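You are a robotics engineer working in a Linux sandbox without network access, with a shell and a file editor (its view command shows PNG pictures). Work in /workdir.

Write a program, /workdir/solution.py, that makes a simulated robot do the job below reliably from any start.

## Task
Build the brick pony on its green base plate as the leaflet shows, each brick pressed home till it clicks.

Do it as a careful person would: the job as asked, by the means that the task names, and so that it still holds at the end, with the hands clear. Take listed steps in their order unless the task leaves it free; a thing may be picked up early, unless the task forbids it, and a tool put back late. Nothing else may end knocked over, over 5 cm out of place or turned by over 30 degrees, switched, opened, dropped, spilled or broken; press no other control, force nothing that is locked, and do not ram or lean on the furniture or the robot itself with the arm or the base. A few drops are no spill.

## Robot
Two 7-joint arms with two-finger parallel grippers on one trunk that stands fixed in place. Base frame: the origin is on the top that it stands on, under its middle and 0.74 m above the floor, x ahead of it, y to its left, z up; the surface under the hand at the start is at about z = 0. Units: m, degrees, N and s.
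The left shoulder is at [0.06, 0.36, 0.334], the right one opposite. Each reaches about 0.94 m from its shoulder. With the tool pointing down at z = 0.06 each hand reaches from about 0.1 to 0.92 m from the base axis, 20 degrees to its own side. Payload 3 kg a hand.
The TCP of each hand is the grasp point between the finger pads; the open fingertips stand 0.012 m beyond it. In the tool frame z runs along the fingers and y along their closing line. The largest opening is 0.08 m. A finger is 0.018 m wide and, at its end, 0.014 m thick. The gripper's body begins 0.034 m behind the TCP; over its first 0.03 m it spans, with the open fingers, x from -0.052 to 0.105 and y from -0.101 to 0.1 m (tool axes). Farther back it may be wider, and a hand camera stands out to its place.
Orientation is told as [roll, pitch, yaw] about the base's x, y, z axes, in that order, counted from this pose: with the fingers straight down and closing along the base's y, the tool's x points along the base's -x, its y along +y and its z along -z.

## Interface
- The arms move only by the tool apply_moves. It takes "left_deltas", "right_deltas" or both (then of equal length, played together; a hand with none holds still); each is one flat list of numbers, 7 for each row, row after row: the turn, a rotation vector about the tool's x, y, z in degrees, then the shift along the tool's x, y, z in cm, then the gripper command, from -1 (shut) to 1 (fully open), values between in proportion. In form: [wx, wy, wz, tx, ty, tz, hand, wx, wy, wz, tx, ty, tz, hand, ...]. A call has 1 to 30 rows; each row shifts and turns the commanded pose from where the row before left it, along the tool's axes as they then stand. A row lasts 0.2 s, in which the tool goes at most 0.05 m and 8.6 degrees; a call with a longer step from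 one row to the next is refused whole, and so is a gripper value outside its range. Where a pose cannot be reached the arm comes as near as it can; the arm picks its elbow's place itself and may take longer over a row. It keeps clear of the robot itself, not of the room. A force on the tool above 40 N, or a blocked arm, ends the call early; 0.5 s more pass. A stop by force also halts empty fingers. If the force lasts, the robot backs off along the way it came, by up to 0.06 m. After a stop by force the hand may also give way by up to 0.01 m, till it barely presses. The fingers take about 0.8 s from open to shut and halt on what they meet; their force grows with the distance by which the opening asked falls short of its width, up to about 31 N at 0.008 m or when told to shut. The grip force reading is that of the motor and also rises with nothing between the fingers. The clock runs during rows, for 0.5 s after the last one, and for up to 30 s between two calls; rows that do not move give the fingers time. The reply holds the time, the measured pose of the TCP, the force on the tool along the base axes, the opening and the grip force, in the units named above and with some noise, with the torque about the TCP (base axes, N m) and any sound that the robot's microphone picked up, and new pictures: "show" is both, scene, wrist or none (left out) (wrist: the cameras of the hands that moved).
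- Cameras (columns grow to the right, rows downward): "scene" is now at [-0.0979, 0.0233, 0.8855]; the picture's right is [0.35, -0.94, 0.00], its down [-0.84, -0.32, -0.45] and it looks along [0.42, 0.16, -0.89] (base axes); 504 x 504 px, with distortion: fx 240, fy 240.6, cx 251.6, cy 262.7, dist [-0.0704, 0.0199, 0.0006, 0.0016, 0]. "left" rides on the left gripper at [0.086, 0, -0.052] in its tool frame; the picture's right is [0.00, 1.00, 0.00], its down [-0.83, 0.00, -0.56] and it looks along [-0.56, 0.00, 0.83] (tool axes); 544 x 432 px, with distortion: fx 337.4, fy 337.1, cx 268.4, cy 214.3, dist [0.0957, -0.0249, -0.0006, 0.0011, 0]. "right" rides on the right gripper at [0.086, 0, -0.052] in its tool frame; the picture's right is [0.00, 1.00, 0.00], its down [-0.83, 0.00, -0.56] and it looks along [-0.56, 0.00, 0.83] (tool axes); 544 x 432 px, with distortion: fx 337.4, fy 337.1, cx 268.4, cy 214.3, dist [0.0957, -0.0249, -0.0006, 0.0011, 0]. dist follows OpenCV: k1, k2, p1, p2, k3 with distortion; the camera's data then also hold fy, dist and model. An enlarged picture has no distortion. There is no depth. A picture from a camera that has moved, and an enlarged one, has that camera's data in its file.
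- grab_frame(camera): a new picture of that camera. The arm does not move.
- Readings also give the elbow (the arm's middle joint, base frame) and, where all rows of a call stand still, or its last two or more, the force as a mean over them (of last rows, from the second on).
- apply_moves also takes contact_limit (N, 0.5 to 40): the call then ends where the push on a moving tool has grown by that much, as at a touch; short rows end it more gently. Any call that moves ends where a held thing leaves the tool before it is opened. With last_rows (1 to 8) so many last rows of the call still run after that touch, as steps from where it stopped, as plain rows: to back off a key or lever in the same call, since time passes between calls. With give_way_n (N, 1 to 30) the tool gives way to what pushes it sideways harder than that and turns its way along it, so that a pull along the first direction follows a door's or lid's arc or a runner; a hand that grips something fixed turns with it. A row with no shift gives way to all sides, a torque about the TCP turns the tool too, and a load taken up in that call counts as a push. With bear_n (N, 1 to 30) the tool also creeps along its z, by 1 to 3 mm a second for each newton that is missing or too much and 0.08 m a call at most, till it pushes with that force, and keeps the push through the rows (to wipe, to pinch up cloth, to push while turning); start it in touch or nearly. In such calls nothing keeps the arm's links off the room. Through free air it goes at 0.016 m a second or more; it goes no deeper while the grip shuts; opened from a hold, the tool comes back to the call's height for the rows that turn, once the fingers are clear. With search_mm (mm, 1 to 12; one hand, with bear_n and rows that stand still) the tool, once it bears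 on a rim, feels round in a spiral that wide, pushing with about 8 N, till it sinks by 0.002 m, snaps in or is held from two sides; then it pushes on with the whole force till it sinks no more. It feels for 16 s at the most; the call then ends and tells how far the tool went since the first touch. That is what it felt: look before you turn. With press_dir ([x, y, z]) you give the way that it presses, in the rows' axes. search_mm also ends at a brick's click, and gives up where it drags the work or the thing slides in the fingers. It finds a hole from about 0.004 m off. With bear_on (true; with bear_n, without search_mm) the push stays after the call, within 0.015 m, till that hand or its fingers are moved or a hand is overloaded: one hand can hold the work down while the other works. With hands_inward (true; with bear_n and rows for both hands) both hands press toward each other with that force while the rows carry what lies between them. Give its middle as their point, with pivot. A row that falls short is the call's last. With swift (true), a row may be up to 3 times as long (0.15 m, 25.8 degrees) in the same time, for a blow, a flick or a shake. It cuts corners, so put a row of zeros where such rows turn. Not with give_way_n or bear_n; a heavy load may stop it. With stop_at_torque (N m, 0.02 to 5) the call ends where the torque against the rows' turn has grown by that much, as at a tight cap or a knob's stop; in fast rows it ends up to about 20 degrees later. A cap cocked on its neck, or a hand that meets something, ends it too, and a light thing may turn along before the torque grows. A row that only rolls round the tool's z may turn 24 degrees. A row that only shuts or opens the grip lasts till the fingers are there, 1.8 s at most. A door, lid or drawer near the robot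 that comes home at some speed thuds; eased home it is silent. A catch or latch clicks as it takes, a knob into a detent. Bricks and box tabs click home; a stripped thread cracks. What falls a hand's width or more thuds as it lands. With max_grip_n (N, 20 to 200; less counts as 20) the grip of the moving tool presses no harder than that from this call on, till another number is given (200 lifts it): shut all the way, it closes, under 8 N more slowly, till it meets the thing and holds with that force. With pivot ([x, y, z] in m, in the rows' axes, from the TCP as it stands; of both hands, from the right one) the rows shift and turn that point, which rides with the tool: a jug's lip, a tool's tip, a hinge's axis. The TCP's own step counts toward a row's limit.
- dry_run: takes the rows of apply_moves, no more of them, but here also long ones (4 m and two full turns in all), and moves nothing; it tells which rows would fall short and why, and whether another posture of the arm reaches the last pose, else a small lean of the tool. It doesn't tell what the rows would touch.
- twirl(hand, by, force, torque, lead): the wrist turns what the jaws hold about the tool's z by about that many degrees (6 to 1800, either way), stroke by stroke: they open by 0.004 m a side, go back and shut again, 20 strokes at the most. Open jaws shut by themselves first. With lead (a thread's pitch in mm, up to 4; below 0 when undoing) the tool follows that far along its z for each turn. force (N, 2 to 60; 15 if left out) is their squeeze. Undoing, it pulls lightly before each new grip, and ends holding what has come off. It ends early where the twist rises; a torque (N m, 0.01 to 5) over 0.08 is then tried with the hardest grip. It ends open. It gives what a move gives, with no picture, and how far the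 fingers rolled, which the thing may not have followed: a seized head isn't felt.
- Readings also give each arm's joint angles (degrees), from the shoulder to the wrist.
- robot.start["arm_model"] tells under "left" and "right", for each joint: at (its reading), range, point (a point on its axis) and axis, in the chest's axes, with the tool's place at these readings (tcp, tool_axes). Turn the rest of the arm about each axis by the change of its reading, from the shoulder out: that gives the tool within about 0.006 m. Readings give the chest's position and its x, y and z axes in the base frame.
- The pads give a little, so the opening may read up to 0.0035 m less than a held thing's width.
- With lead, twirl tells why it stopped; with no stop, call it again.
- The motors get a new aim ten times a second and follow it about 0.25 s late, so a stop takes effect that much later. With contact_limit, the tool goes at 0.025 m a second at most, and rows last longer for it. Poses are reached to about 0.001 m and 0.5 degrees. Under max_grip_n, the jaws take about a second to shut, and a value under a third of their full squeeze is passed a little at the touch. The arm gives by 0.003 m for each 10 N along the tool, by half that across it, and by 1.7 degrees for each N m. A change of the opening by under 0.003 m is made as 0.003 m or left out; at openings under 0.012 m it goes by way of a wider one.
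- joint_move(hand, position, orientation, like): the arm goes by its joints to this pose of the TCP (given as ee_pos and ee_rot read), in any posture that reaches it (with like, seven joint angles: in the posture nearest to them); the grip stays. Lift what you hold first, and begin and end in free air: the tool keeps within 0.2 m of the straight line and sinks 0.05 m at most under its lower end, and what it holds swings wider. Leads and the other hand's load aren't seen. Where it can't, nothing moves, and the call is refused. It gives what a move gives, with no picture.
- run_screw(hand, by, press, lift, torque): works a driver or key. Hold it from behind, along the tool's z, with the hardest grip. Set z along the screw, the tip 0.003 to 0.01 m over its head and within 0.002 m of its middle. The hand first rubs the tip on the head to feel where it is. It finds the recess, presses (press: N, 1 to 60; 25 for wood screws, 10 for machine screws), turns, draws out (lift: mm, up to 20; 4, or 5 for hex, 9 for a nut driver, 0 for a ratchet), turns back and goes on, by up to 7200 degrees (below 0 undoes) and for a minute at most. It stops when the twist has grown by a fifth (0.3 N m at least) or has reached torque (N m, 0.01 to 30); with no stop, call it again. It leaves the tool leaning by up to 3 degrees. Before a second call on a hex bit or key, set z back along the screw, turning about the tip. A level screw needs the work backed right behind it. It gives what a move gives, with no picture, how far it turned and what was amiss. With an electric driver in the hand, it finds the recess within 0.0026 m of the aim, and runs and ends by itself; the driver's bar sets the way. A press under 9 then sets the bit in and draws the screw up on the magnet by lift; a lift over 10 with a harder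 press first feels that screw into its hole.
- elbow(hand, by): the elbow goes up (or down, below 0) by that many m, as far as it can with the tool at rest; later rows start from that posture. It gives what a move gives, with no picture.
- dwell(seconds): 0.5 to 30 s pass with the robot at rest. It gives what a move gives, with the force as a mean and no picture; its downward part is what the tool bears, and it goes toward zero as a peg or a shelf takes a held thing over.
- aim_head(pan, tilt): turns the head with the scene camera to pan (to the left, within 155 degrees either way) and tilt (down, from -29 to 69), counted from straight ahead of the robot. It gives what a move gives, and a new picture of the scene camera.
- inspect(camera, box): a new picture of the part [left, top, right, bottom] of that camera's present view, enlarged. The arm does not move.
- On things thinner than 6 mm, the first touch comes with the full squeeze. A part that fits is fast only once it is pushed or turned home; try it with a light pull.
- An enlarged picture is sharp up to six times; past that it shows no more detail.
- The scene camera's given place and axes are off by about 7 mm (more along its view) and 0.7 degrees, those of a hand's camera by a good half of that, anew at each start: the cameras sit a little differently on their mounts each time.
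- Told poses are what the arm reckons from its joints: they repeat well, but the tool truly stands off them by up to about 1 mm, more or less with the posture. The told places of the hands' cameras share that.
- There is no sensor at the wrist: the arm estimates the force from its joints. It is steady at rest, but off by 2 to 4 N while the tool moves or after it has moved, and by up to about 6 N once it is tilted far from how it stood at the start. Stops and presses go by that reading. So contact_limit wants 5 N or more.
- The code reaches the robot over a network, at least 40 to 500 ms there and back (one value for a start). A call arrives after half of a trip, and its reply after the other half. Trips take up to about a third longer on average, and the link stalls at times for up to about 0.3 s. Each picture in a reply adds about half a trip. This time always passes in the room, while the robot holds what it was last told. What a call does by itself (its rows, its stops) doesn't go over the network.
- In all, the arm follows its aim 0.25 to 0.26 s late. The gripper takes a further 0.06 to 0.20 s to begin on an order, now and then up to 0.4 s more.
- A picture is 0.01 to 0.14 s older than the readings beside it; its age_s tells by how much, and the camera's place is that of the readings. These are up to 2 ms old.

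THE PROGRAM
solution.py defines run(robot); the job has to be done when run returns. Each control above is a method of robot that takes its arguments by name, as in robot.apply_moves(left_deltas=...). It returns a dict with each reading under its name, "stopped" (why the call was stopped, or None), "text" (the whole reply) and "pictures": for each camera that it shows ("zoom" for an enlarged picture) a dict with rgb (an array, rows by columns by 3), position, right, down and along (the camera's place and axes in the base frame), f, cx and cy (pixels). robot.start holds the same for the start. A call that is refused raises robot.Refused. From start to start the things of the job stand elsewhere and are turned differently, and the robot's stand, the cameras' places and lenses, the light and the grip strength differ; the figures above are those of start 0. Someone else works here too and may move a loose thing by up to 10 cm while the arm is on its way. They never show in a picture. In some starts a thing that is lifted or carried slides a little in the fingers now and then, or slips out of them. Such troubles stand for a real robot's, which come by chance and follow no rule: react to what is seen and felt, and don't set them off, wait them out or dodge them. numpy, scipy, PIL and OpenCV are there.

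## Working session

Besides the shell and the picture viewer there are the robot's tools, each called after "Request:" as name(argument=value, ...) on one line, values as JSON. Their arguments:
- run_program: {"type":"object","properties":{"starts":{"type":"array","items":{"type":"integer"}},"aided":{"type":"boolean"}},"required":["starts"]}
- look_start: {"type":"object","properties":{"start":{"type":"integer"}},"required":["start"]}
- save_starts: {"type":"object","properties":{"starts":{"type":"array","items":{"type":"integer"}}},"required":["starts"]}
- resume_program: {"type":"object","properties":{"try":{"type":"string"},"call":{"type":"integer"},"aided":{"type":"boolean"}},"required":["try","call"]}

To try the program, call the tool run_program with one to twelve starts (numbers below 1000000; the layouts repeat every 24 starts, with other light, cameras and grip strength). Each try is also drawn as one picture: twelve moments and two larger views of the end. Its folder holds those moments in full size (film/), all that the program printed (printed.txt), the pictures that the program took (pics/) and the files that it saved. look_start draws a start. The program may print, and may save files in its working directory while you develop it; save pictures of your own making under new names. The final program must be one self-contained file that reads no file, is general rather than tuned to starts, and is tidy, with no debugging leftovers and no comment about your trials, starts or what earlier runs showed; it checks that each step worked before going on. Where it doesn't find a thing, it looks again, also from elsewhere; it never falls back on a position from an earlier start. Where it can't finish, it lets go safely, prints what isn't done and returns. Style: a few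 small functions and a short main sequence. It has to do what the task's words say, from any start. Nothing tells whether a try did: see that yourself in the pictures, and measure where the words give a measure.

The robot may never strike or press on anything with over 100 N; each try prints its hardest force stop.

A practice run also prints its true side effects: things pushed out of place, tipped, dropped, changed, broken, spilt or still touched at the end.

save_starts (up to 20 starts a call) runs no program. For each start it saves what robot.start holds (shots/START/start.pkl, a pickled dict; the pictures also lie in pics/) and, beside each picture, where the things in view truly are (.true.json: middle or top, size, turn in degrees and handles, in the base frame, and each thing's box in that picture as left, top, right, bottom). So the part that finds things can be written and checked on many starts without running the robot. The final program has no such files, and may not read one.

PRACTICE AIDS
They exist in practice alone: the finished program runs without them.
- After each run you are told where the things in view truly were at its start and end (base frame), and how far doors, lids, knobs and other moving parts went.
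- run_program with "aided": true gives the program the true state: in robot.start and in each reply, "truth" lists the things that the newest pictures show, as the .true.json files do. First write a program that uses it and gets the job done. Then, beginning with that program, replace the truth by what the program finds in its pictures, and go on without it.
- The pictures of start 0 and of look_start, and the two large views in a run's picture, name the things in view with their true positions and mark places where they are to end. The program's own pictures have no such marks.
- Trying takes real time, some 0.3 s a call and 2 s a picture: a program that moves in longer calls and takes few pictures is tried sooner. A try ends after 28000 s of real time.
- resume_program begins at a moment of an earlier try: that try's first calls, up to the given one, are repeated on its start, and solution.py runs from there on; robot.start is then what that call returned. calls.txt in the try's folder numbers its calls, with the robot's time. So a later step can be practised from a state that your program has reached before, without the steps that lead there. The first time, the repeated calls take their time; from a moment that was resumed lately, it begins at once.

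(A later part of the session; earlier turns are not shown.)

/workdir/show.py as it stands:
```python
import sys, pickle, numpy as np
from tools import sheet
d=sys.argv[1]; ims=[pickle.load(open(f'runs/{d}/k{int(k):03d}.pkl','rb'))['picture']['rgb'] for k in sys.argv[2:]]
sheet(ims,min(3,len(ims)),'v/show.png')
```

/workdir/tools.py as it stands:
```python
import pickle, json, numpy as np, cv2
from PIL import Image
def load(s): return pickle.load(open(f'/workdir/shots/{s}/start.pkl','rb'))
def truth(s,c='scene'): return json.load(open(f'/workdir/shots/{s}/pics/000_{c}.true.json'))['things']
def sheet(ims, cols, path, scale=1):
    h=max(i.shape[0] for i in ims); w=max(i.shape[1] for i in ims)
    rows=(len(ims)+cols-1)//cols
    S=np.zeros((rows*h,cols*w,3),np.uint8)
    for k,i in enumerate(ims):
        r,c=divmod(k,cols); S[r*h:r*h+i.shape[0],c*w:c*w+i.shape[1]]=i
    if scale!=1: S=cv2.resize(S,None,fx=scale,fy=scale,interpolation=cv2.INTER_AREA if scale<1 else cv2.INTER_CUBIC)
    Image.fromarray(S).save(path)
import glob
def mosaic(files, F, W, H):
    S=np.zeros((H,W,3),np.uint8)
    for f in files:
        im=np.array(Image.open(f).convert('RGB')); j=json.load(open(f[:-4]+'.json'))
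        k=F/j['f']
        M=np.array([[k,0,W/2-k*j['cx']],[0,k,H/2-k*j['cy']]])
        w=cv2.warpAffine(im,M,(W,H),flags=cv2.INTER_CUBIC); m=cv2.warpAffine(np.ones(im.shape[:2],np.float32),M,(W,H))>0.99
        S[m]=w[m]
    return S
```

Request:
run_program(starts=[22,12,17,0,3,19])

```text
start 22: the program ran to its end; ended at 1089 s after 688 calls; force stops 1, the hardest at 40 N; side effects: pony is still touched; picture: runs/019_start22/film.png
truly, at the start (base frame, m): green base plate middle [0.403, 0.004, 0.005], turned 43.0 degrees; orange round brick middle [0.198, -0.002, 0.012], turned 92.0 degrees; red round brick middle [0.574, 0.247, 0.012], turned -17.0 degrees; brown two-by-two brick middle [0.405, 0.472, 0.012], turned -92.0 degrees; brown two-by-two brick middle [0.526, 0.387, 0.012], turned -57.0 degrees; white two-by-two brick middle [0.405, -0.207, 0.012], turned -97.0 degrees; white two-by-two brick middle [0.448, -0.125, 0.012], turned 41.0 degrees; white two-by-six brick middle [0.265, -0.036, 0.012], turned 71.0 degrees; white two-by-three brick middle [0.461, 0.159, 0.012], turned -92.0 degrees; blue two-by-two brick middle [0.281, -0.213, 0.012], turned 66.0 degrees; white two-by-two brick middle [0.324, 0.165, 0.012], turned -140.0 degrees; pink two-by-two sloped brick middle [0.167, -0.077, 0.012], turned -95.0 degrees; yellow two-by-two building tile middle [0.211, 0.171, 0.003], turned -93.0 degrees; white two-by-two brick middle [0.197, 0.354, 0.012], turned 154.0 degrees; white two-by-three brick middle [0.474, 0.253, 0.012], turned -54.0 degrees; pink two-by-two sloped brick middle [0.134, 0.174, 0.012], turned -70.0 degrees
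truly, at the end (base frame, m): green base plate middle [0.408, -0.003, 0.005], turned 40.0 degrees; orange round brick middle [0.477, 0.014, 0.018], turned 40.0 degrees; red round brick middle [0.338, -0.019, 0.018], turned -50.0 degrees; brown two-by-two brick middle [0.432, 0.018, 0.018], turned -140.0 degrees; brown two-by-two brick middle [0.383, -0.023, 0.018], turned -140.0 degrees; white two-by-two brick middle [0.433, 0.017, 0.076], turned -50.0 degrees; white two-by-two brick middle [0.383, -0.023, 0.037], turned 40.0 degrees; white two-by-six brick middle [0.408, -0.003, 0.057], turned 40.0 degrees; white two-by-three brick middle [0.44, 0.021, 0.115], turned -140.0 degrees; blue two-by-two brick middle [0.408, -0.003, 0.076], turned 40.0 degrees; white two-by-two brick middle [0.432, 0.018, 0.037], turned -140.0 degrees; pink two-by-two sloped brick middle [0.422, 0.005, 0.134], turned -140.0 degrees; yellow two-by-two building tile middle [0.408, -0.003, 0.086], turned -140.0 degrees; white two-by-two brick middle [0.433, 0.017, 0.095], turned 130.0 degrees; white two-by-three brick middle [0.377, -0.029, 0.076], turned -140.0 degrees; pink two-by-two sloped brick middle [0.358, -0.045, 0.094], turned -140.0 degrees
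   0.16  3.74 -0.5  -0.13 -0.05] [2.  1.2 0.6]
[116 1027]   push [-0.89 -0.09  3.74 -0.37 -0.19  0.05] [-0.2  1.9  6.7]
[116 1028]   push [-0.88 -0.12  3.74 -0.46 -0.23 -0.05] [-0.9  1.3 11.5]
[116 1029]   push [-0.92 -0.37  3.74 -0.56 -0.26 -0.05] [-1.4  2.3 16.6]
[116 1031] TROUBLE the left hand did not get to its place: None
[117 1034] set down [300.    60.     0.     0.     0.    18.66]
[117 1049] === step 18 white peg
[117 1049] pick white peg left [300.    60.    18.     0.     0.   -21.34] hold [  0.   0.  18.   0.   0. -70.]
[118 1058] piece [ 0.71  2.11 -0.   -0.    0.    1.25] 0.78
[118 1058] colours {'white': 0.23}
[118 1062] grip 0.0148 [ 0.28 -0.14  0.2  -0.3  -0.1  -0.01] [-1.22  2.74 -0.06]
[119 1070] held [ 1.45  0.21 -0.66 -0.14  0.45 -0.  ] 0.69
[119 1070] plate [ 0.28 -0.03 -0.23  0.61  0.16  0.04] 0.63
[120 1072] plate [-0.02 -0.03 -0.2   0.75  0.16 -0.01] 0.63
[120 1074]   miss 1 [ 0.18 -0.25 -0.08] 0.15 [-0.27 -0.16]
[120 1075]   push [-0.06 -0.15  3.77 -0.09  0.23 -0.05] [-1.4  3.7  5.9]
[120 1076]   push [-0.04 -0.43  3.78 -0.09  0.23 -0.15] [-1.5  3.9  8.4]
[120 1077]   push [-0.19 -1.24  3.89 -0.34  0.03 -0.15] [-0.2  3.8 15. ]
[120 1079] TROUBLE the left hand did not get to its place: None
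Not done: the left hand did not get to its place: None
done 18 ................................................................................................................................................................................................................................................................................................................................................................................................................................................................................................................................................................................................................................................................................................................................................................................................................................................................................................................................................................................................................................................................................................................................................................................................................................................

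start 12: the program ran to its end; ended at 407 s after 136 calls; force stops 0; side effects: none; picture: runs/019_start12/film.png
truly, at the start (base frame, m): green base plate middle [0.214, 0.325, 0.005], turned -100.0 degrees; orange round brick middle [0.168, 0.11, 0.012], turned -65.0 degrees; red round brick middle [0.366, 0.166, 0.012], turned -22.0 degrees; brown two-by-two brick middle [0.312, 0.346, 0.012], turned 21.0 degrees; brown two-by-two brick middle [0.329, 0.405, 0.012], turned 95.0 degrees; white two-by-two brick middle [0.332, -0.17, 0.012], turned 56.0 degrees; white two-by-two brick middle [0.171, -0.018, 0.012], turned 10.0 degrees; white two-by-six brick middle [0.095, -0.184, 0.012], turned 84.0 degrees; white two-by-three brick middle [0.43, 0.338, 0.012], turned -62.0 degrees; blue two-by-two brick middle [0.276, 0.202, 0.012], turned -72.0 degrees; pink two-by-two sloped brick middle [0.479, 0.44, 0.012], turned 122.0 degrees; yellow two-by-two building tile middle [0.112, -0.06, 0.003], turned -40.0 degrees; white two-by-two brick middle [0.349, 0.483, 0.012], turned -45.0 degrees; white two-by-three brick middle [0.356, 0.583, 0.012], turned -142.0 degrees; pink two-by-two sloped brick middle [0.286, 0.566, 0.012], turned 166.0 degrees; white one-by-two brick middle [0.269, 0.615, 0.012], turned -177.0 degrees
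truly, at the end (base frame, m): green base plate middle [0.214, 0.325, 0.005], turned -100.0 degrees; orange round brick middle [0.168, 0.11, 0.012], turned -65.0 degrees; red round brick middle [0.366, 0.166, 0.012], turned -22.0 degrees; brown two-by-two brick middle [0.312, 0.346, 0.012], turned 21.0 degrees; brown two-by-two brick middle [0.329, 0.405, 0.012], turned 95.0 degrees; white two-by-two brick middle [0.332, -0.17, 0.012], turned 56.0 degrees; white two-by-two brick middle [0.171, -0.018, 0.012], turned 10.0 degrees; white two-by-six brick middle [0.095, -0.184, 0.012], turned 84.0 degrees; white two-by-three brick middle [0.43, 0.338, 0.012], turned -62.0 degrees; blue two-by-two brick middle [0.276, 0.202, 0.012], turned -72.0 degrees; pink two-by-two sloped brick middle [0.479, 0.44, 0.012], turned 122.0 degrees; yellow two-by-two building tile middle [0.112, -0.06, 0.003], turned -40.0 degrees; white two-by-two brick middle [0.349, 0.483, 0.012], turned -45.0 degrees; white two-by-two sloped brick middle [0.277, 0.007, 0.012], turned -54.0 degrees; pink two-by-two building plate middle [0.467, 0.258, 0.005], turned 7.0 degrees; white round brick middle [0.182, 0.185, 0.012], turned 109.0 degrees
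ck blue 2x2 right [263.18 196.56  18.    -0.    -0.   108.23] hold [ 0.  0. 18.  0.  0. 90.]
[25 278] piece [12.51  0.53  0.   -0.   -0.    7.59] 0.33
[25 278] TROUBLE the blue piece is not where it was
[26 283] lane [ 0.13 -0.15  0.  ] [('brown', '2x2'), ('brown', '2x2'), ('blue', '2x2'), ('red', 'round')]
[26 283] pick red round left [352.02 173.34  18.    -0.     0.    68.48] hold [ 0.  0. 18.  0.  0.  0.]
[27 314] piece [-7.65  2.28 -0.    0.    0.    9.53] 0.10
[27 314] TROUBLE the red piece is not where it was
[28 319] missing {('red', 'round'): 1} True
[29 329] lane [ 0.13 -0.15  0.  ] [('brown', '2x2'), ('brown', '2x2'), ('blue', '2x2'), ('red', 'round')]
[29 329] pick red round left [351.89 173.45  18.     0.     0.   113.82] hold [ 0.  0. 18.  0.  0. 45.]
[30 350] piece [-1.45 -2.21  0.   -0.   -0.   -2.97] 0.05
[30 350] TROUBLE the red piece is not where it was
[31 357] missing {('red', 'round'): 1} True
[32 370] lane [ 0.13 -0.15  0.  ] [('brown', '2x2'), ('brown', '2x2'), ('blue', '2x2'), ('red', 'round')]
[32 370] pick red round left [352.1  173.09  18.     0.     0.   128.65] hold [ 0.  0. 18.  0.  0. 60.]
[33 391] piece [-9.1   1.82 -0.   -0.    0.   11.48] 0.05
[33 391] TROUBLE the red piece is not where it was
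Not done: the red piece is not where it was
done 0 ................................................................................................................................................................................................................................................................................................................................................................................................................................................................................................................................................................................................................................................................................................................................................................................................................................................................................................................................................................................................................................................................................................................................................................................................................................................

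start 17: the program ran to its end; ended at 149 s after 60 calls; force stops 0; side effects: none; picture: runs/019_start17/film.png
truly, at the start (base frame, m): green base plate middle [0.285, -0.188, 0.005], turned 83.0 degrees; orange round brick middle [0.29, 0.198, 0.012], turned 151.0 degrees; red round brick middle [0.33, 0.004, 0.012], turned -155.0 degrees; brown two-by-two brick middle [0.223, 0.07, 0.012], turned 36.0 degrees; brown two-by-two brick middle [0.367, 0.17, 0.012], turned -104.0 degrees; white two-by-two brick middle [0.364, -0.416, 0.012], turned 4.0 degrees; white two-by-two brick middle [0.168, -0.297, 0.012], turned -15.0 degrees; white two-by-three brick middle [0.303, 0.066, 0.012], turned -99.0 degrees; white two-by-two brick middle [0.161, -0.066, 0.012], turned -103.0 degrees; pink two-by-two sloped brick middle [0.436, 0.298, 0.012], turned 32.0 degrees; yellow two-by-two building tile middle [0.465, -0.112, 0.003], turned 129.0 degrees; white two-by-two brick middle [0.318, 0.387, 0.012], turned 164.0 degrees; white two-by-three brick middle [0.419, -0.031, 0.012], turned -96.0 degrees; pink two-by-two sloped brick middle [0.153, 0.118, 0.012], turned -163.0 degrees; white one-by-two brick middle [0.14, -0.195, 0.012], turned 119.0 degrees; white two-by-two sloped brick middle [0.334, -0.355, 0.012], turned 158.0 degrees
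truly, at the end (base frame, m): green base plate middle [0.285, -0.188, 0.005], turned 83.0 degrees; orange round brick middle [0.29, 0.198, 0.012], turned 151.0 degrees; red round brick middle [0.33, 0.004, 0.012], turned -155.0 degrees; brown two-by-two brick middle [0.223, 0.07, 0.012], turned 36.0 degrees; brown two-by-two brick middle [0.367, 0.17, 0.012], turned -104.0 degrees; white two-by-two brick middle [0.364, -0.416, 0.012], turned 4.0 degrees; white two-by-two brick middle [0.168, -0.297, 0.012], turned -15.0 degrees; white two-by-six brick middle [0.162, -0.598, 0.012], turned 66.0 degrees; white two-by-three brick middle [0.303, 0.066, 0.012], turned -99.0 degrees; blue two-by-two brick middle [0.161, -0.42, 0.012], turned -37.0 degrees; white two-by-two brick middle [0.161, -0.066, 0.012], turned -103.0 degrees; pink two-by-two sloped brick middle [0.436, 0.298, 0.012], turned 32.0 degrees; yellow two-by-two building tile middle [0.465, -0.112, 0.003], turned 129.0 degrees; white two-by-two brick middle [0.318, 0.387, 0.012], turned 164.0 degrees; white two-by-three brick middle [0.419, -0.031, 0.012], turned -96.0 degrees; pink two-by-two sloped brick middle [0.153, 0.118, 0.012], turned -163.0 degrees
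[9 76] plate seen [ 280.   -188.65   -0.     -0.      0.     82.77] 0.7014822239042424 0.7016154260589273
[12 98] calib [ 281.03 -189.54   -2.2    -0.01   -0.02   82.77] 0.92
[13 104] calib [ 284.59 -190.23   -3.19    0.19    0.14   82.79] 0.92
[14 111] calib [ 285.4  -186.62   -3.79   -0.13    0.07   82.84] 0.84
[14 111] mount right [ 1.77  2.91 -2.1  -0.1  -0.1   0.02] [ 284.16 -187.61   -0.      0.      0.     82.75] 1.0
Not done: the left hand did not get to its place: None
done 0 ................................................................................................................................................................................................................................................................................................................................................................................................................................................................................................................................................................................................................................................................................................................................................................................................................................................................................................................................................................................................................................................................................................................................................................................................................................................

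start 0: the program ran to its end; ended at 406 s after 187 calls; force stops 0; side effects: none; picture: runs/019_start0/film.png
truly, at the start (base frame, m): green base plate middle [0.072, 0.21, 0.005], turned 1.0 degrees; orange round brick middle [0.4, 0.135, 0.012], turned -102.0 degrees; red round brick middle [0.465, 0.188, 0.012], turned -171.0 degrees; brown two-by-two brick middle [0.288, 0.391, 0.012], turned -32.0 degrees; brown two-by-two brick middle [0.278, 0.461, 0.012], turned -43.0 degrees; white two-by-two brick middle [0.16, -0.012, 0.012], turned 124.0 degrees; white two-by-two brick middle [0.198, -0.201, 0.012], turned 48.0 degrees; white two-by-six brick middle [0.184, 0.078, 0.012], turned 80.0 degrees; white two-by-three brick middle [0.302, 0.279, 0.012], turned 128.0 degrees; blue two-by-two brick middle [0.26, 0.081, 0.012], turned -58.0 degrees; white two-by-two brick middle [0.464, 0.346, 0.012], turned -8.0 degrees; pink two-by-two sloped brick middle [0.3, 0.64, 0.012], turned 67.0 degrees; yellow two-by-two building tile middle [0.37, 0.027, 0.003], turned -171.0 degrees; white two-by-two brick middle [0.374, 0.229, 0.012], turned 58.0 degrees; pink two-by-two sloped brick middle [0.424, 0.422, 0.012], turned -2.0 degrees; white one-by-two brick middle [0.373, 0.602, 0.012], turned -2.0 degrees
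truly, at the end (base frame, m): green base plate middle [0.072, 0.21, 0.005], turned 1.0 degrees; orange round brick middle [0.4, 0.135, 0.012], turned -102.0 degrees; red round brick middle [0.465, 0.188, 0.012], turned -171.0 degrees; brown two-by-two brick middle [0.288, 0.391, 0.012], turned -32.0 degrees; brown two-by-two brick middle [0.278, 0.461, 0.012], turned -43.0 degrees; white two-by-two brick middle [0.16, -0.012, 0.012], turned 124.0 degrees; white two-by-two brick middle [0.198, -0.201, 0.012], turned 48.0 degrees; white two-by-six brick middle [0.184, 0.078, 0.012], turned 80.0 degrees; white two-by-three brick middle [0.302, 0.279, 0.012], turned 128.0 degrees; blue two-by-two brick middle [0.26, 0.081, 0.012], turned -58.0 degrees; white two-by-two brick middle [0.464, 0.346, 0.012], turned -8.0 degrees; pink two-by-two sloped brick middle [0.3, 0.64, 0.012], turned 67.0 degrees; yellow two-by-two building tile middle [0.37, 0.027, 0.003], turned -171.0 degrees; white two-by-two brick middle [0.374, 0.229, 0.012], turned 58.0 degrees; pink two-by-two sloped brick middle [0.424, 0.422, 0.012], turned -2.0 degrees; white one-by-two brick middle [0.373, 0.602, 0.012], turned -2.0 degrees
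[15 119] fly left [ 92.16  51.62 270.     0.    41.   -84.  ] h 0 slack -0.039 ends -0.039
[16 124] fly left [150. 700. 380.   0.   0.  75.] h 0 slack -0.038 ends -0.041
[20 156] fly right [ 92.45 -51.77 270.    -0.    41.    84.  ] h 0 slack -0.039 ends -0.039
[21 161] fly right [ 150. -700.  380.    0.    0.  -75.] h 0 slack -0.040 ends -0.040
Not done: the base plate is nowhere to be seen
done 0 ................................................................................................................................................................................................................................................................................................................................................................................................................................................................................................................................................................................................................................................................................................................................................................................................................................................................................................................................................................................................................................................................................................................................................................................................................................................

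start 3: the program ran to its end; ended at 462 s after 284 calls; force stops 3, the hardest at 45 N; side effects: pony is still touched; picture: runs/019_start3/film.png
truly, at the start (base frame, m): green base plate middle [0.408, -0.104, 0.005], turned -5.0 degrees; orange round brick middle [0.391, 0.379, 0.012], turned 69.0 degrees; red round brick middle [0.136, 0.048, 0.012], turned 61.0 degrees; brown two-by-two brick middle [0.347, 0.488, 0.012], turned -114.0 degrees; brown two-by-two brick middle [0.372, 0.059, 0.012], turned 12.0 degrees; white two-by-two brick middle [0.014, -0.151, 0.012], turned -3.0 degrees; white two-by-two brick middle [0.128, -0.147, 0.012], turned 71.0 degrees; white two-by-six brick middle [0.228, 0.061, 0.012], turned 169.0 degrees; white two-by-three brick middle [0.105, 0.187, 0.012], turned -11.0 degrees; blue two-by-two brick middle [0.275, -0.021, 0.012], turned 101.0 degrees; white two-by-two brick middle [0.464, 0.206, 0.012], turned 132.0 degrees; yellow two-by-two building tile middle [0.267, -0.075, 0.003], turned 64.0 degrees; white two-by-two brick middle [0.219, 0.338, 0.012], turned 13.0 degrees; white two-by-three brick middle [0.323, 0.433, 0.012], turned 0.0 degrees; pink two-by-two sloped brick middle [0.475, 0.36, 0.012], turned -17.0 degrees; white one-by-two brick middle [0.379, 0.233, 0.012], turned 78.0 degrees
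truly, at the end (base frame, m): green base plate middle [0.15, 0.697, 0.331], turned 75.0 degrees; orange round brick middle [0.103, 0.644, 0.345], turned 75.0 degrees; red round brick middle [0.198, 0.751, 0.343], turned 165.0 degrees; brown two-by-two brick middle [0.142, 0.667, 0.344], turned -105.0 degrees; brown two-by-two brick middle [0.159, 0.729, 0.344], turned 75.0 degrees; white two-by-two brick middle [0.014, -0.151, 0.012], turned -3.0 degrees; white two-by-two brick middle [0.159, 0.729, 0.363], turned 165.0 degrees; white two-by-six brick middle [0.151, 0.698, 0.383], turned -105.0 degrees; white two-by-three brick middle [0.105, 0.187, 0.012], turned -11.0 degrees; blue two-by-two brick middle [0.26, 0.021, 0.012], turned 120.0 degrees; white two-by-two brick middle [0.142, 0.667, 0.364], turned 165.0 degrees; yellow two-by-two building tile middle [0.267, -0.075, 0.003], turned 64.0 degrees; white two-by-two brick middle [0.219, 0.338, 0.012], turned 13.0 degrees; white two-by-three brick middle [0.323, 0.433, 0.012], turned 0.0 degrees; pink two-by-two sloped brick middle [0.475, 0.36, 0.012], turned -17.0 degrees; white one-by-two brick middle [0.379, 0.233, 0.012], turned 78.0 degrees
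 place: stopped in row 4 (left hand): the force on the tool passed its limit at 45 N (the readings are from after the stop); the commanded pose is now the measured one
[54 437] set down [360.    20.     0.     0.     0.   131.26]
[54 443] told ['stopped in row 4 (left hand): the force on the tool passed its limit at 42 N (the readings are from after the stop); the commanded pose is now the measured one']
[54 443] TROUBLE the left hand did not get to its place: stopped in row 4 (left hand): the force on the tool passed its limit at 42 N (the readings are from after the stop); the commanded pose is now the measured one
[55 445] set down [360.    20.     0.     0.     0.   131.26]
[55 452] told ['stopped in row 5 (left hand): the force on the tool passed its limit at 41 N (the readings are from after the stop); the commanded pose is now the measured one']
[55 452] TROUBLE the left hand did not get to its place: stopped in row 5 (left hand): the force on the tool passed its limit at 41 N (the readings are from after the stop); the commanded pose is now the measured one
Not done: the left hand did not get to its place: stopped in row 5 (left hand): the force on the tool passed its limit at 41 N (the readings are from after the stop); the commanded pose is now the measured one
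done 6 ................................................................................................................................................................................................................................................................................................................................................................................................................................................................................................................................................................................................................................................................................................................................................................................................................................................................................................................................................................................................................................................................................................................................................................................................................................................

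start 19: the program ran to its end; ended at 1539 s after 812 calls; force stops 1, the hardest at 40 N; side effects: pony is still touched; picture: runs/019_start19/film.png
truly, at the start (base frame, m): green base plate middle [0.299, -0.103, 0.005], turned -90.0 degrees; orange round brick middle [0.457, 0.101, 0.012], turned 178.0 degrees; red round brick middle [0.459, -0.121, 0.012], turned -166.0 degrees; brown two-by-two brick middle [0.471, 0.259, 0.012], turned -98.0 degrees; brown two-by-two brick middle [0.353, 0.146, 0.012], turned -10.0 degrees; white two-by-two brick middle [0.265, -0.503, 0.012], turned -139.0 degrees; white two-by-two brick middle [0.444, -0.264, 0.012], turned -159.0 degrees; white two-by-six brick middle [0.265, -0.241, 0.012], turned -140.0 degrees; white two-by-three brick middle [0.279, 0.25, 0.012], turned 142.0 degrees; blue two-by-two brick middle [0.213, -0.109, 0.012], turned 141.0 degrees; white two-by-two brick middle [0.391, -0.182, 0.012], turned -143.0 degrees; pink two-by-two sloped brick middle [0.08, 0.099, 0.012], turned 170.0 degrees; yellow two-by-two building tile middle [0.121, -0.071, 0.003], turned -163.0 degrees; white two-by-two brick middle [0.176, 0.156, 0.012], turned -49.0 degrees; white two-by-three brick middle [0.408, 0.016, 0.012], turned 179.0 degrees; pink two-by-two sloped brick middle [0.309, 0.052, 0.012], turned 13.0 degrees
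truly, at the end (base frame, m): green base plate middle [0.307, -0.108, 0.005], turned -91.0 degrees; orange round brick middle [0.34, -0.045, 0.018], turned 179.0 degrees; red round brick middle [0.274, -0.172, 0.018], turned 179.0 degrees; brown two-by-two brick middle [0.306, -0.14, 0.018], turned 179.0 degrees; brown two-by-two brick middle [0.308, -0.076, 0.018], turned -1.0 degrees; white two-by-two brick middle [0.308, -0.076, 0.095], turned -91.0 degrees; white two-by-two brick middle [0.308, -0.076, 0.037], turned 179.0 degrees; white two-by-six brick middle [0.307, -0.108, 0.057], turned -91.0 degrees; white two-by-three brick middle [0.308, -0.068, 0.114], turned 89.0 degrees; blue two-by-two brick middle [0.307, -0.108, 0.076], turned 89.0 degrees; white two-by-two brick middle [0.306, -0.14, 0.037], turned 179.0 degrees; pink two-by-two sloped brick middle [0.308, -0.092, 0.133], turned -91.0 degrees; yellow two-by-two building tile middle [0.307, -0.108, 0.087], turned 179.0 degrees; white two-by-two brick middle [0.308, -0.076, 0.076], turned -91.0 degrees; white two-by-three brick middle [0.306, -0.148, 0.076], turned 89.0 degrees; pink two-by-two sloped brick middle [0.306, -0.172, 0.095], turned -91.0 degrees
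.10 [-0.24 -0.06]
[134 1473]   push [-0.   -0.17  3.53 -0.24 -0.06  0.1 ] [0.5 2.1 3.9]
[134 1474]   push [-0.11 -0.2   3.53 -0.34 -0.02  0.2 ] [-0.5  3.8  8.7]
[134 1475] told ['heard: pop']
[134 1475]   push [-0.42 -0.44  3.54 -0.43  0.01  0.2 ] [-1.2  5.  13.5]
[134 1477] TROUBLE the left hand did not get to its place: None
[135 1480] set down [340.    60.     0.     0.     0.    63.08]
[135 1494] === step 19 white peg
[135 1494] pick white peg left [340.    60.    18.     0.     0.   -46.92] hold [   0.    0.   18.    0.    0. -110.]
[136 1504] piece [-0.53 -0.21 -0.   -0.    0.    1.89] 0.79
[136 1504] colours {'white': 0.24}
[136 1509] grip 0.0148 [ 0.34  0.3  -0.6  -0.2   0.1   0.03] [1.77 2.05 1.68]
[137 1517] held [ 1.11  0.09 -0.74  0.1   0.51  0.01] 0.65
[137 1517] plate [-0.56 -0.35  0.05  0.35  0.11 -0.03] 0.76
[138 1520] plate [ 0.03 -0.28 -0.05  0.36  0.08  0.  ] 0.77
[138 1523]   miss 1 [-0.34  0.4   0.18] -0.03 [-0.   -0.32]
[138 1524]   push [ 0.78  0.89  3.41 -0.   -0.32  0.03] [0.5 1.  4.9]
[138 1525]   push [ 0.77  0.87  3.41 -0.1  -0.28  0.03] [-0.7  2.8  9.9]
[138 1526]   push [ 0.57  0.76  3.41 -0.1  -0.28  0.03] [-1.4  4.  14.6]
[138 1528] TROUBLE the left hand did not get to its place: None
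Not done: the left hand did not get to its place: None
done 19 ................................................................................................................................................................................................................................................................................................................................................................................................................................................................................................................................................................................................................................................................................................................................................................................................................................................................................................................................................................................................................................................................................................................................................................................................................................................
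```

```bash
cd /workdir; for s in 12 17 0; do echo "== $s"; cut -c1-190 runs/019_start$s/printed.txt | head -32; done
```

```text
== 12
[0 5] fly right [ 150. -700.  380.    0.    0.  -75.] h 0 slack -0.007 ends -0.035
[4 44] plate seen [216.13 320.82  -0.    -0.    -0.    79.5 ] 0.5123085441505679 0.5100187502729052
[12 119] plate seen [217.91 327.03  -0.     0.    -0.    79.64] 0.6176550750112423 0.6195989881460017
[15 140] fly left [ 92.16  51.82 270.     0.    41.   -84.  ] h 0 slack -0.039 ends -0.039
[16 146] fly left [150. 700. 380.   0.   0.  75.] h 0 slack -0.036 ends -0.039
[20 178] fly right [ 92.45 -51.57 270.    -0.    41.    84.  ] h 0 slack -0.039 ends -0.039
[21 184] fly right [251.51 300.83 104.45  -0.    35.   -37.94] h 0 slack -0.041 ends -0.039
[21 184] dry right hand would fall short: row 10, 11, 12, 13, 14, 15, 16, 17, 18, 19, 20 (row 10: the arm would meet the other arm; short by 0.029 m and 8.0 degrees; another posture of the a
[22 197] calib [215.73 321.76  -0.98  -0.41   0.44  79.74] 0.90
[22 197] mount right [ 0.   -0.01 -0.98  0.51  0.18  0.  ] [217.91 327.03  -0.     0.    -0.    79.64] 1.1
[23 221] calib [209.05 307.17  -6.95  -0.14   0.46  80.07] 0.76
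[24 228] calib [213.53 321.41  -7.03  -0.65   0.44  80.19] 0.87
[24 228] mount left [  0.9  -14.34  -5.32   0.26   0.42  -0.36] [217.91 327.03  -0.     0.    -0.    79.64] 5.1
[24 228] loose 22 [('white', '2x6', 143), ('white', '2x3', 99), ('white', '2x3', 81), ('white', '2x2', 74), ('white', '2x2', 74), ('white', '2x2', 68), ('blue', '2x2', 64), ('pink', 'slope',
[24 228] lane [ 0.13 -0.15  0.  ] [('blue', '2x2'), ('brown', '2x2'), ('brown', '2x2'), ('red', 'round')]
[24 228] pick blue 2x2 right [263.18 196.56  18.    -0.    -0.   108.23] hold [ 0.  0. 18.  0.  0. 90.]
[25 278] piece [12.51  0.53  0.   -0.   -0.    7.59] 0.33
[25 278] TROUBLE the blue piece is not where it was
[26 283] lane [ 0.13 -0.15  0.  ] [('brown', '2x2'), ('brown', '2x2'), ('blue', '2x2'), ('red', 'round')]
[26 283] pick red round left [352.02 173.34  18.    -0.     0.    68.48] hold [ 0.  0. 18.  0.  0.  0.]
[27 314] piece [-7.65  2.28 -0.    0.    0.    9.53] 0.10
[27 314] TROUBLE the red piece is not where it was
[28 319] missing {('red', 'round'): 1} True
[29 329] lane [ 0.13 -0.15  0.  ] [('brown', '2x2'), ('brown', '2x2'), ('blue', '2x2'), ('red', 'round')]
[29 329] pick red round left [351.89 173.45  18.     0.     0.   113.82] hold [ 0.  0. 18.  0.  0. 45.]
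[30 350] piece [-1.45 -2.21  0.   -0.   -0.   -2.97] 0.05
[30 350] TROUBLE the red piece is not where it was
[31 357] missing {('red', 'round'): 1} True
[32 370] lane [ 0.13 -0.15  0.  ] [('brown', '2x2'), ('brown', '2x2'), ('blue', '2x2'), ('red', 'round')]
[32 370] pick red round left [352.1  173.09  18.     0.     0.   128.65] hold [ 0.  0. 18.  0.  0. 60.]
[33 391] piece [-9.1   1.82 -0.   -0.    0.   11.48] 0.05
[33 391] TROUBLE the red piece is not where it was
== 17
[9 76] plate seen [ 280.   -188.65   -0.     -0.      0.     82.77] 0.7014822239042424 0.7016154260589273
[12 98] calib [ 281.03 -189.54   -2.2    -0.01   -0.02   82.77] 0.92
[13 104] calib [ 284.59 -190.23   -3.19    0.19    0.14   82.79] 0.92
[14 111] calib [ 285.4  -186.62   -3.79   -0.13    0.07   82.84] 0.84
[14 111] mount right [ 1.77  2.91 -2.1  -0.1  -0.1   0.02] [ 284.16 -187.61   -0.      0.      0.     82.75] 1.0
Not done: the left hand did not get to its place: None
done 0 .......................................................................................................................................................................................
== 0
[15 119] fly left [ 92.16  51.62 270.     0.    41.   -84.  ] h 0 slack -0.039 ends -0.039
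[16 124] fly left [150. 700. 380.   0.   0.  75.] h 0 slack -0.038 ends -0.041
[20 156] fly right [ 92.45 -51.77 270.    -0.    41.    84.  ] h 0 slack -0.039 ends -0.039
[21 161] fly right [ 150. -700.  380.    0.    0.  -75.] h 0 slack -0.040 ends -0.040
Not done: the base plate is nowhere to be seen
done 0 .......................................................................................................................................................................................
```

```bash
cd /workdir && echo == 3; grep -A60 "=== step 6" runs/019_start3/printed.txt | cut -c1-170 | head -45; echo; grep -h "TROUBLE\|told\|fly\|dry" runs/019_start22/printed.txt runs/019_start19/printed.txt | grep -v "'heard: click'" | cut -c1-200
```

```text
== 3
[49 400] === step 6 white 2x6
[49 400] pick white 2x6 left [227.69  60.25  18.     0.    -0.   -11.05] hold [  0.   0.  18.   0.   0. 180.]
[50 406] piece [-0.52 -1.25  0.    0.    0.    0.01] 0.85
[50 406] colours {'white': 0.22}
[50 409] grip 0.031 [ 0.47 -0.51  0.4  -0.1  -0.1   0.04] [0.05 0.77 2.6 ]
[51 416] held [ 0.16  0.2   0.25 -0.01 -0.14 -0.13] 0.73
[51 416] plate [-0.22 -0.23 -0.21  0.01 -0.14  0.05] 0.77
[52 418] plate [-0.26  0.16 -0.03  0.06 -0.13 -0.06] 0.77
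[52 419]   miss 1 [-0.22 -0.04 -0.38] -0.22 [-0.15  0.27]
[52 420]   push [-0.08 -0.08  3.28 -0.25  0.17  0.22] [ 0.4 -0.6  3.3]
[52 421]   push [-0.33  0.13  3.18 -0.15  0.27  0.22] [-0.4  0.9  7.6]
[52 422]   push [-0.87  0.58  3.38 -0.15  0.27  0.22] [-1.8  1.5 11.2]
[52 423]   push [-0.97  0.61  3.28 -0.05  0.27  0.22] [-3.5  1.4 15.3]
[52 425] TROUBLE the left hand did not get to its place: None
[53 427] set down [360.    20.     0.     0.     0.   131.26]
[53 434] told ['heard: click', 'stopped in row 4 (left hand): the force on the tool passed its limit at 45 N (the readings are from after the stop); the commanded pose is
[53 434] TROUBLE the left hand did not get to its place: stopped in row 4 (left hand): the force on the tool passed its limit at 45 N (the readings are from after the sto
[54 437] set down [360.    20.     0.     0.     0.   131.26]
[54 443] told ['stopped in row 4 (left hand): the force on the tool passed its limit at 42 N (the readings are from after the stop); the commanded pose is now the measure
[54 443] TROUBLE the left hand did not get to its place: stopped in row 4 (left hand): the force on the tool passed its limit at 42 N (the readings are from after the sto
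[55 445] set down [360.    20.     0.     0.     0.   131.26]
[55 452] told ['stopped in row 5 (left hand): the force on the tool passed its limit at 41 N (the readings are from after the stop); the commanded pose is now the measure
[55 452] TROUBLE the left hand did not get to its place: stopped in row 5 (left hand): the force on the tool passed its limit at 41 N (the readings are from after the sto
Not done: the left hand did not get to its place: stopped in row 5 (left hand): the force on the tool passed its limit at 41 N (the readings are from after the stop); the
done 6 ...................................................................................................................................................................

[25 220] told ['stopped in row 4 (left hand): the force on the tool passed its limit at 40 N (the readings are from after the stop); the commanded pose is now the measured one']
[25 220] TROUBLE the left hand did not get to its place: stopped in row 4 (left hand): the force on the tool passed its limit at 40 N (the readings are from after the stop); the commanded pose is now 
[65 540] told ['heard: pop, click']
[82 706] TROUBLE the left hand did not get to its place: None
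[94 810] TROUBLE the left hand did not get to its place: None
[106 918] told ['heard: pop']
[106 921] TROUBLE the left hand did not get to its place: None
[110 970] told ['heard: pop']
[110 971] TROUBLE the left hand did not get to its place: None
[116 1031] TROUBLE the left hand did not get to its place: None
[120 1079] TROUBLE the left hand did not get to its place: None
[0 0] fly left [150. 700. 380.   0.   0.  75.] h 0 slack -0.009 ends -0.037
[0 7] fly right [ 150. -700.  380.    0.    0.  -75.] h 0 slack -0.011 ends -0.039
[65 626] told ['stopped in row 4 (left hand): the held thing left the tool; the commanded pose is now the measured one']
[65 626] TROUBLE the left hand did not get to its place: stopped in row 4 (left hand): the held thing left the tool; the commanded pose is now the measured one
[66 630] fly left [ 92.6  51.7 270.    0.   41.  -84. ] h 0 slack -0.039 ends -0.039
[67 637] fly left [330.58 -12.15 270.     0.    37.   -54.  ] h 0 slack -0.040 ends -0.040
[69 678] told ['heard: thud', 'stopped in row 14 (right hand): the held thing left the tool; the commanded pose is now the measured one']
[69 678] TROUBLE the right hand did not get to its place: stopped in row 14 (right hand): the held thing left the tool; the commanded pose is now the measured one
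[74 734] TROUBLE the left hand did not get to its place: None
[98 1028] fly left [ 159.05 -199.27   66.3     0.     15.    105.47] h 0 slack -0.011 ends 0.019
[99 1048] fly left [347.79  63.43  67.22  -0.1   14.9   23.  ] h 3 slack -0.017 ends 0.028
[106 1143] TROUBLE the left hand did not get to its place: None
[110 1190] TROUBLE the left hand did not get to its place: None
[124 1364] TROUBLE the left hand did not get to its place: None
[128 1407] told ['stopped in row 2 (left hand): the force on the tool passed its limit at 40 N (the readings are from after the stop); the commanded pose is now the measured one']
[130 1424] TROUBLE the left hand did not get to its place: None
[134 1475] told ['heard: pop']
[134 1477] TROUBLE the left hand did not get to its place: None
[138 1528] TROUBLE the left hand did not get to its place: None
```

```bash
cd /workdir && grep -n "" runs/019_start19/printed.txt | sed -n '/\[63 /,/\[74 /p' | cut -c1-200 | head -50; echo; sed -n '/=== step 0/,/=== step 1/p' runs/019_start22/printed.txt | cut -c1-200
```

```text
177:[63 600] plate [-0.18  0.01  0.3   0.3  -0.06  0.01] 0.84
178:[63 601]   miss 1 [ 0.3   0.06 -0.51] 0.13 [ 0.1  -0.24]
179:[63 603]   push [-0.24  0.68  2.81  0.1  -0.24 -0.13] [1.8 0.9 3.4]
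180:[63 604]   push [ 0.03  0.49  2.2   0.1  -0.14 -0.13] [1.  2.4 6.4]
181:[63 605] told ['heard: click']
182:[63 605]   push [ 0.03  0.3  -0.1   0.1  -0.14 -0.13] [0.2 2.2 6.5]
183:[64 606] seen 0 [0.5 1.6 5.1]
184:[64 609] === step 11 yellow tile
185:[64 609] pick yellow tile left [118.92 -70.18  15.82  -0.    28.    16.71] hold [ 0.    0.   15.82  0.   28.    0.  ]
186:[65 620] piece [ 1.51 -0.18 -0.   -0.    0.   -0.45] 0.93
187:[65 620] colours {'yellow': 0.93}
188:[65 624] grip 0.0307 [ 0.44  0.1   0.1  -0.17  0.1  -0.05] [-0.89  1.93  1.37]
189:[65 626] told ['stopped in row 4 (left hand): the held thing left the tool; the commanded pose is now the measured one']
190:[65 626] TROUBLE the left hand did not get to its place: stopped in row 4 (left hand): the held thing left the tool; the commanded pose is now the measured one
191:[66 630] missing {('yellow', 'tile'): 1} True
192:[66 630] fly left [ 92.6  51.7 270.    0.   41.  -84. ] h 0 slack -0.039 ends -0.039
193:[67 637] missing {('yellow', 'tile'): 1} True
194:[67 637] fly left [330.58 -12.15 270.     0.    37.   -54.  ] h 0 slack -0.040 ends -0.040
195:[68 643] === step 11 yellow tile
196:[68 643] pick yellow tile right [131.31 -66.89  14.92  -0.    15.    16.56] hold [ 0.    0.   14.92  0.   15.    0.  ]
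197:[69 668] piece [ 1.25 -1.1  -0.   -0.    0.    0.19] 0.95
198:[69 668] colours {'yellow': 0.9}
199:[69 672] grip 0.0307 [ 0.28 -0.06 -0.36 -0.36 -0.2  -0.14] [ 0.91 -1.67 -0.52]
200:[69 674] set down [340.    60.     0.     0.     0.    21.47]
201:[69 678] told ['heard: thud', 'stopped in row 14 (right hand): the held thing left the tool; the commanded pose is now the measured one']
202:[69 678] TROUBLE the right hand did not get to its place: stopped in row 14 (right hand): the held thing left the tool; the commanded pose is now the measured one
203:[70 683] missing {('yellow', 'tile'): 1} True
204:[71 688] === step 11 yellow tile
205:[71 688] pick yellow tile left [269.19  46.6   13.2   -0.     0.   -86.43] hold [  0.    0.   13.2   0.    0.  180. ]
206:[72 713] piece [ 1.99  2.76 -0.    0.    0.   -0.01] 0.97
207:[72 713] colours {'yellow': 0.94}
208:[72 718] grip 0.0307 [-0.2  -0.09 -0.6   0.    0.1   0.34] [-0.41  0.9   1.01]
209:[73 724] held [ 1.35  0.33 -0.34 -0.09  0.24 -0.05] 0.97
210:[73 724] plate [ 0.45 -0.34  0.03  0.29 -0.02 -0.13] 0.84
211:[74 727] plate [-0.06  0.09 -0.05  0.31 -0.01  0.05] 0.81

[19 157] === step 0 red round
[19 157] pick red round left [574.44 246.8   18.    -0.    -0.    73.28] hold [ 0.  0. 18.  0.  0.  0.]
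[20 178] piece [ 0.24  0.49 -0.   -0.   -0.   -0.16] 0.82
[20 178] colours {'red': 0.76, 'orange': 0.0}
[20 182] grip 0.0304 [ 0.4  -0.16 -0.3   0.1   0.2  -0.02] [1.12 2.   0.32]
[21 190] held [ 0.33  0.31 -0.26 -0.23  0.09 -0.09] 0.71
[21 190] plate [-4.03  1.18  0.07 -0.07  0.07 -1.05] 0.84
[22 192] plate [ 0.79 -0.51 -0.08  0.05 -0.06  0.04] 0.83
[22 194]   miss 2 [ 0.1  -0.42 -0.35] 0.04 [0.12 0.24]
[22 195]   push [-0.89 -1.35  3.25  0.02  0.24  0.06] [-0.9  2.8  1.8]
[22 196]   push [-0.77 -1.37  3.15 -0.08  0.34 -0.04] [-1.5  1.8  3.8]
[22 197]   push [-0.74 -1.91  2.65  0.02  0.34 -0.04] [-3.2  3.3  9.2]
[22 198] told ['heard: click']
[22 198]   push [-0.82 -1.87  0.05 -0.08  0.34  0.06] [-2.8  2.4  9.2]
[23 199] seen 0 [-1.7  1.3  5.6]
[23 202] === step 1 orange round
```

```bash
cd /workdir && grep -h "held" runs/019_start19/printed.txt | cut -c1-100 | grep -v "left the"; tail -5 runs/019_start17/calls.txt | cut -c1-300
```

```text
[22 237] held [ 0.97  0.26 -0.17  0.02  0.28 -0.03] 0.80
[26 267] held [ 0.63  0.13 -0.23 -0.07 -0.01  0.09] 0.78
[30 299] held [ 0.25  0.09 -0.03 -0.08  0.21 -0.49] 0.80
[34 332] held [-0.38  0.25  0.12 -0.35 -0.02 -0.45] 0.79
[38 361] held [-0.02  0.04 -0.09 -0.13  0.04 -0.32] 0.80
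[42 394] held [ 0.48  0.21 -0.42 -0.2   0.23 -0.21] 0.78
[46 426] held [ 0.29  0.03 -0.38 -0.13 -0.11  0.06] 0.82
[50 464] held [ 0.8   0.35  0.03 -0.01 -0.13 -0.22] 0.77
[54 496] held [ 0.64 -0.17 -0.12 -0.14  0.27 -0.04] 0.81
[58 547] held [-0.05 -0.21 -0.14  0.03 -0.    0.06] 0.82
[62 597] held [ 0.72  0.14 -0.08 -0.3   0.01 -0.06] 0.85
[65 626] TROUBLE the left hand did not get to its place: stopped in row 4 (left hand): the held thin
[69 678] TROUBLE the right hand did not get to its place: stopped in row 14 (right hand): the held t
[73 724] held [ 1.35  0.33 -0.34 -0.09  0.24 -0.05] 0.97
[77 765] held [ 0.81  0.1   0.28  0.02  0.4  -0.06] 0.92
[82 839] held [ 0.43 -0.21  0.21 -0.09 -0.16 -0.16] 0.83
[86 875] held [ 0.28  0.09 -0.13  0.03 -0.14 -0.12] 0.85
[91 948] held [ 0.05  0.27 -0.24 -0.28  0.19 -0.67] 0.84
[96 1015] held [ 0.8   0.47 -0.12 -0.01  0.23 -0.13] 0.83
[101 1095] held [ 0.42  0.36  0.06 -0.09  0.23  0.13] 0.81
[105 1133] held [-0.04  0.22 -0.39  0.18  0.04 -0.26] 0.78
[109 1180] held [ 0.93 -0.05 -0.21  0.03  0.08  0.13] 0.80
[113 1224] held [ 0.73  0.63 -0.3  -0.14  0.11  0.25] 0.78
[118 1284] held [ 1.06  0.12 -0.45 -0.03  0.42 -0.  ] 0.70
[123 1352] held [ 1.68  0.13 -0.53  0.04  0.44 -0.  ] 0.62
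[127 1400] held [ 1.18  0.42 -2.13 -0.16  0.17 -0.  ] 0.71
[129 1409] held [ 0.04 -0.25 -0.24  0.05  0.19  0.  ] 0.74
[133 1466] held [ 1.48  0.04 -0.87  0.31  0.56  0.01] 0.68
[137 1517] held [ 1.11  0.09 -0.74  0.1   0.51  0.01] 0.65
56 130.0 s apply_moves
57 135.8 s apply_moves
58 136.0 s dry_run
59 143.3 s apply_moves
60 149.1 s apply_moves
```

```bash
cd /workdir && head -14 runs/019_start22/printed.txt | cut -c1-170; sed -n '/=== step 1 /,/=== step 2/p' runs/019_start22/printed.txt | cut -c1-170 | head -16; grep -h "mount " runs/01[89]*/printed.txt | cut -c1-150
```

```text
[5 40] plate seen [403.11   7.24  -0.     0.    -0.    42.86] 0.6199852080374477 0.6205170359076513
[12 93] calib [399.77   1.85  -3.14   0.06   0.45  42.65] 0.91
[13 99] calib [402.86   0.65  -3.01  -0.46   0.03  42.84] 0.91
[14 105] calib [406.38   3.99  -3.11  -0.23  -0.24  42.65] 0.85
[15 112] calib [403.15   7.55  -3.04   0.25  -0.3   42.63] 0.79
[15 112] mount right [ 2.06  1.31 -2.88  0.1   0.4   0.08] [402.8    4.04  -0.     0.     0.    42.79] 0.9
[16 136] calib [401.29   0.88  -6.18  -0.08   0.08  42.51] 0.84
[17 143] calib [404.53   5.67  -6.15  -0.58   0.09  42.5 ] 0.89
[18 149] calib [405.15   4.6   -6.13  -0.25   0.03  42.48] 0.89
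[19 157] calib [401.57   6.28  -5.83  -0.13  -0.16  42.46] 0.84
[19 157] mount left [-1.74  2.16 -6.17  0.16 -0.08  0.21] [402.7    3.45  -0.     0.     0.    42.27] 2.0
[19 157] loose 20 [('white', '2x6', 173), ('white', '2x3', 92), ('white', '2x3', 89), ('blue', '2x2', 72), ('white', '2x2', 70), ('brown', '2x2', 70), ('white', '2x2', 64
[19 157] === step 0 red round
[19 157] pick red round left [574.44 246.8   18.    -0.    -0.    73.28] hold [ 0.  0. 18.  0.  0.  0.]
[23 202] === step 1 orange round
[23 202] pick orange round left [197.56  -0.93  18.    -0.     0.     1.54] hold [ 0.  0. 18.  0.  0.  0.]
[24 206] piece [-0.01 -1.   -0.   -0.   -0.   -0.22] 0.82
[24 206] colours {'red': 0.0, 'orange': 0.83}
[24 211] grip 0.0304 [-0.79 -0.44 -0.8   0.3   0.3   0.28] [0.24 1.42 0.73]
[25 218] held [ 1.12  0.1  -0.66 -0.09  0.28  0.46] 0.73
[25 218] plate [-0.69 -1.26 -0.11 -0.06  0.01  0.24] 0.87
[25 220] told ['stopped in row 4 (left hand): the force on the tool passed its limit at 40 N (the readings are from after the stop); the commanded pose is now the measure
[25 220] TROUBLE the left hand did not get to its place: stopped in row 4 (left hand): the force on the tool passed its limit at 40 N (the readings are from after the sto
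[26 222] set down [180.    20.     0.     0.     0.   -70.34]
[26 236] === step 1 orange round
[26 236] pick orange round left [180.    20.    18.     0.     0.   -70.34] hold [  0.   0.  18.   0.   0. -90.]
[27 240] piece [ 0.11  0.71 -0.   -0.    0.   -0.04] 0.84
[27 240] colours {'red': 0.0, 'orange': 0.87}
[27 243] grip 0.0304 [ 0.44  0.31 -0.1  -0.2   0.   -0.12] [ 0.08  2.48 -0.12]
[28 250] held [ 0.88  0.14 -0.19 -0.14  0.1  -0.01] 0.74
[14 111] mount right [ 1.56  3.04 -2.11 -0.11 -0.11  0.03] [ 284.26 -187.56   -0.      0.      0.     82.74] 0.9
[18 158] mount left [ 0.63 -0.49  0.74 -0.3   0.15  0.08] [ 284.71 -187.87    0.      0.      0.     82.9 ] 0.7
[15 116] mount right [ 2.05  1.49 -3.1   0.11  0.38  0.04] [402.74   3.97  -0.     0.     0.    42.84] 0.8
[19 161] mount left [-2.46  2.13 -6.52  0.03  0.13 -0.06] [402.62   3.53   0.     0.     0.    42.6 ] 31.3
[22 197] mount right [ 0.   -0.01 -0.98  0.51  0.18  0.  ] [217.91 327.03  -0.     0.    -0.    79.64] 1.1
[24 228] mount left [  0.9  -14.34  -5.32   0.26   0.42  -0.36] [217.91 327.03  -0.     0.    -0.    79.64] 5.1
[14 111] mount right [ 1.77  2.91 -2.1  -0.1  -0.1   0.02] [ 284.16 -187.61   -0.      0.      0.     82.75] 1.0
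[15 142] mount right [ 1.63 -0.64 -2.1  -0.17 -0.03 -0.22] [ 298.7  -103.04   -0.      0.      0.     89.76] 1.0
[19 189] mount left [-5.95 -0.59 -4.22 -0.13 -0.04  0.25] [ 298.52 -102.45   -0.      0.      0.     89.45] 1.5
[15 112] mount right [ 2.06  1.31 -2.88  0.1   0.4   0.08] [402.8    4.04  -0.     0.     0.    42.79] 0.9
[19 157] mount left [-1.74  2.16 -6.17  0.16 -0.08  0.21] [402.7    3.45  -0.     0.     0.    42.27] 2.0
[15 109] mount right [-1.25 -0.19 -0.49  0.03  0.18  0.08] [ 407.17 -104.08   -0.      0.      0.    175.75] 0.6
[19 153] mount left [-1.47 -2.37  3.23 -0.28  0.01  0.17] [ 408.72 -104.03   -0.      0.      0.    175.33] 1.7
```

```bash
cd /workdir && export OMP_NUM_THREADS=1 && python show.py 019_start0 4 5 6 9 10 11
```

```text
(no output)
```

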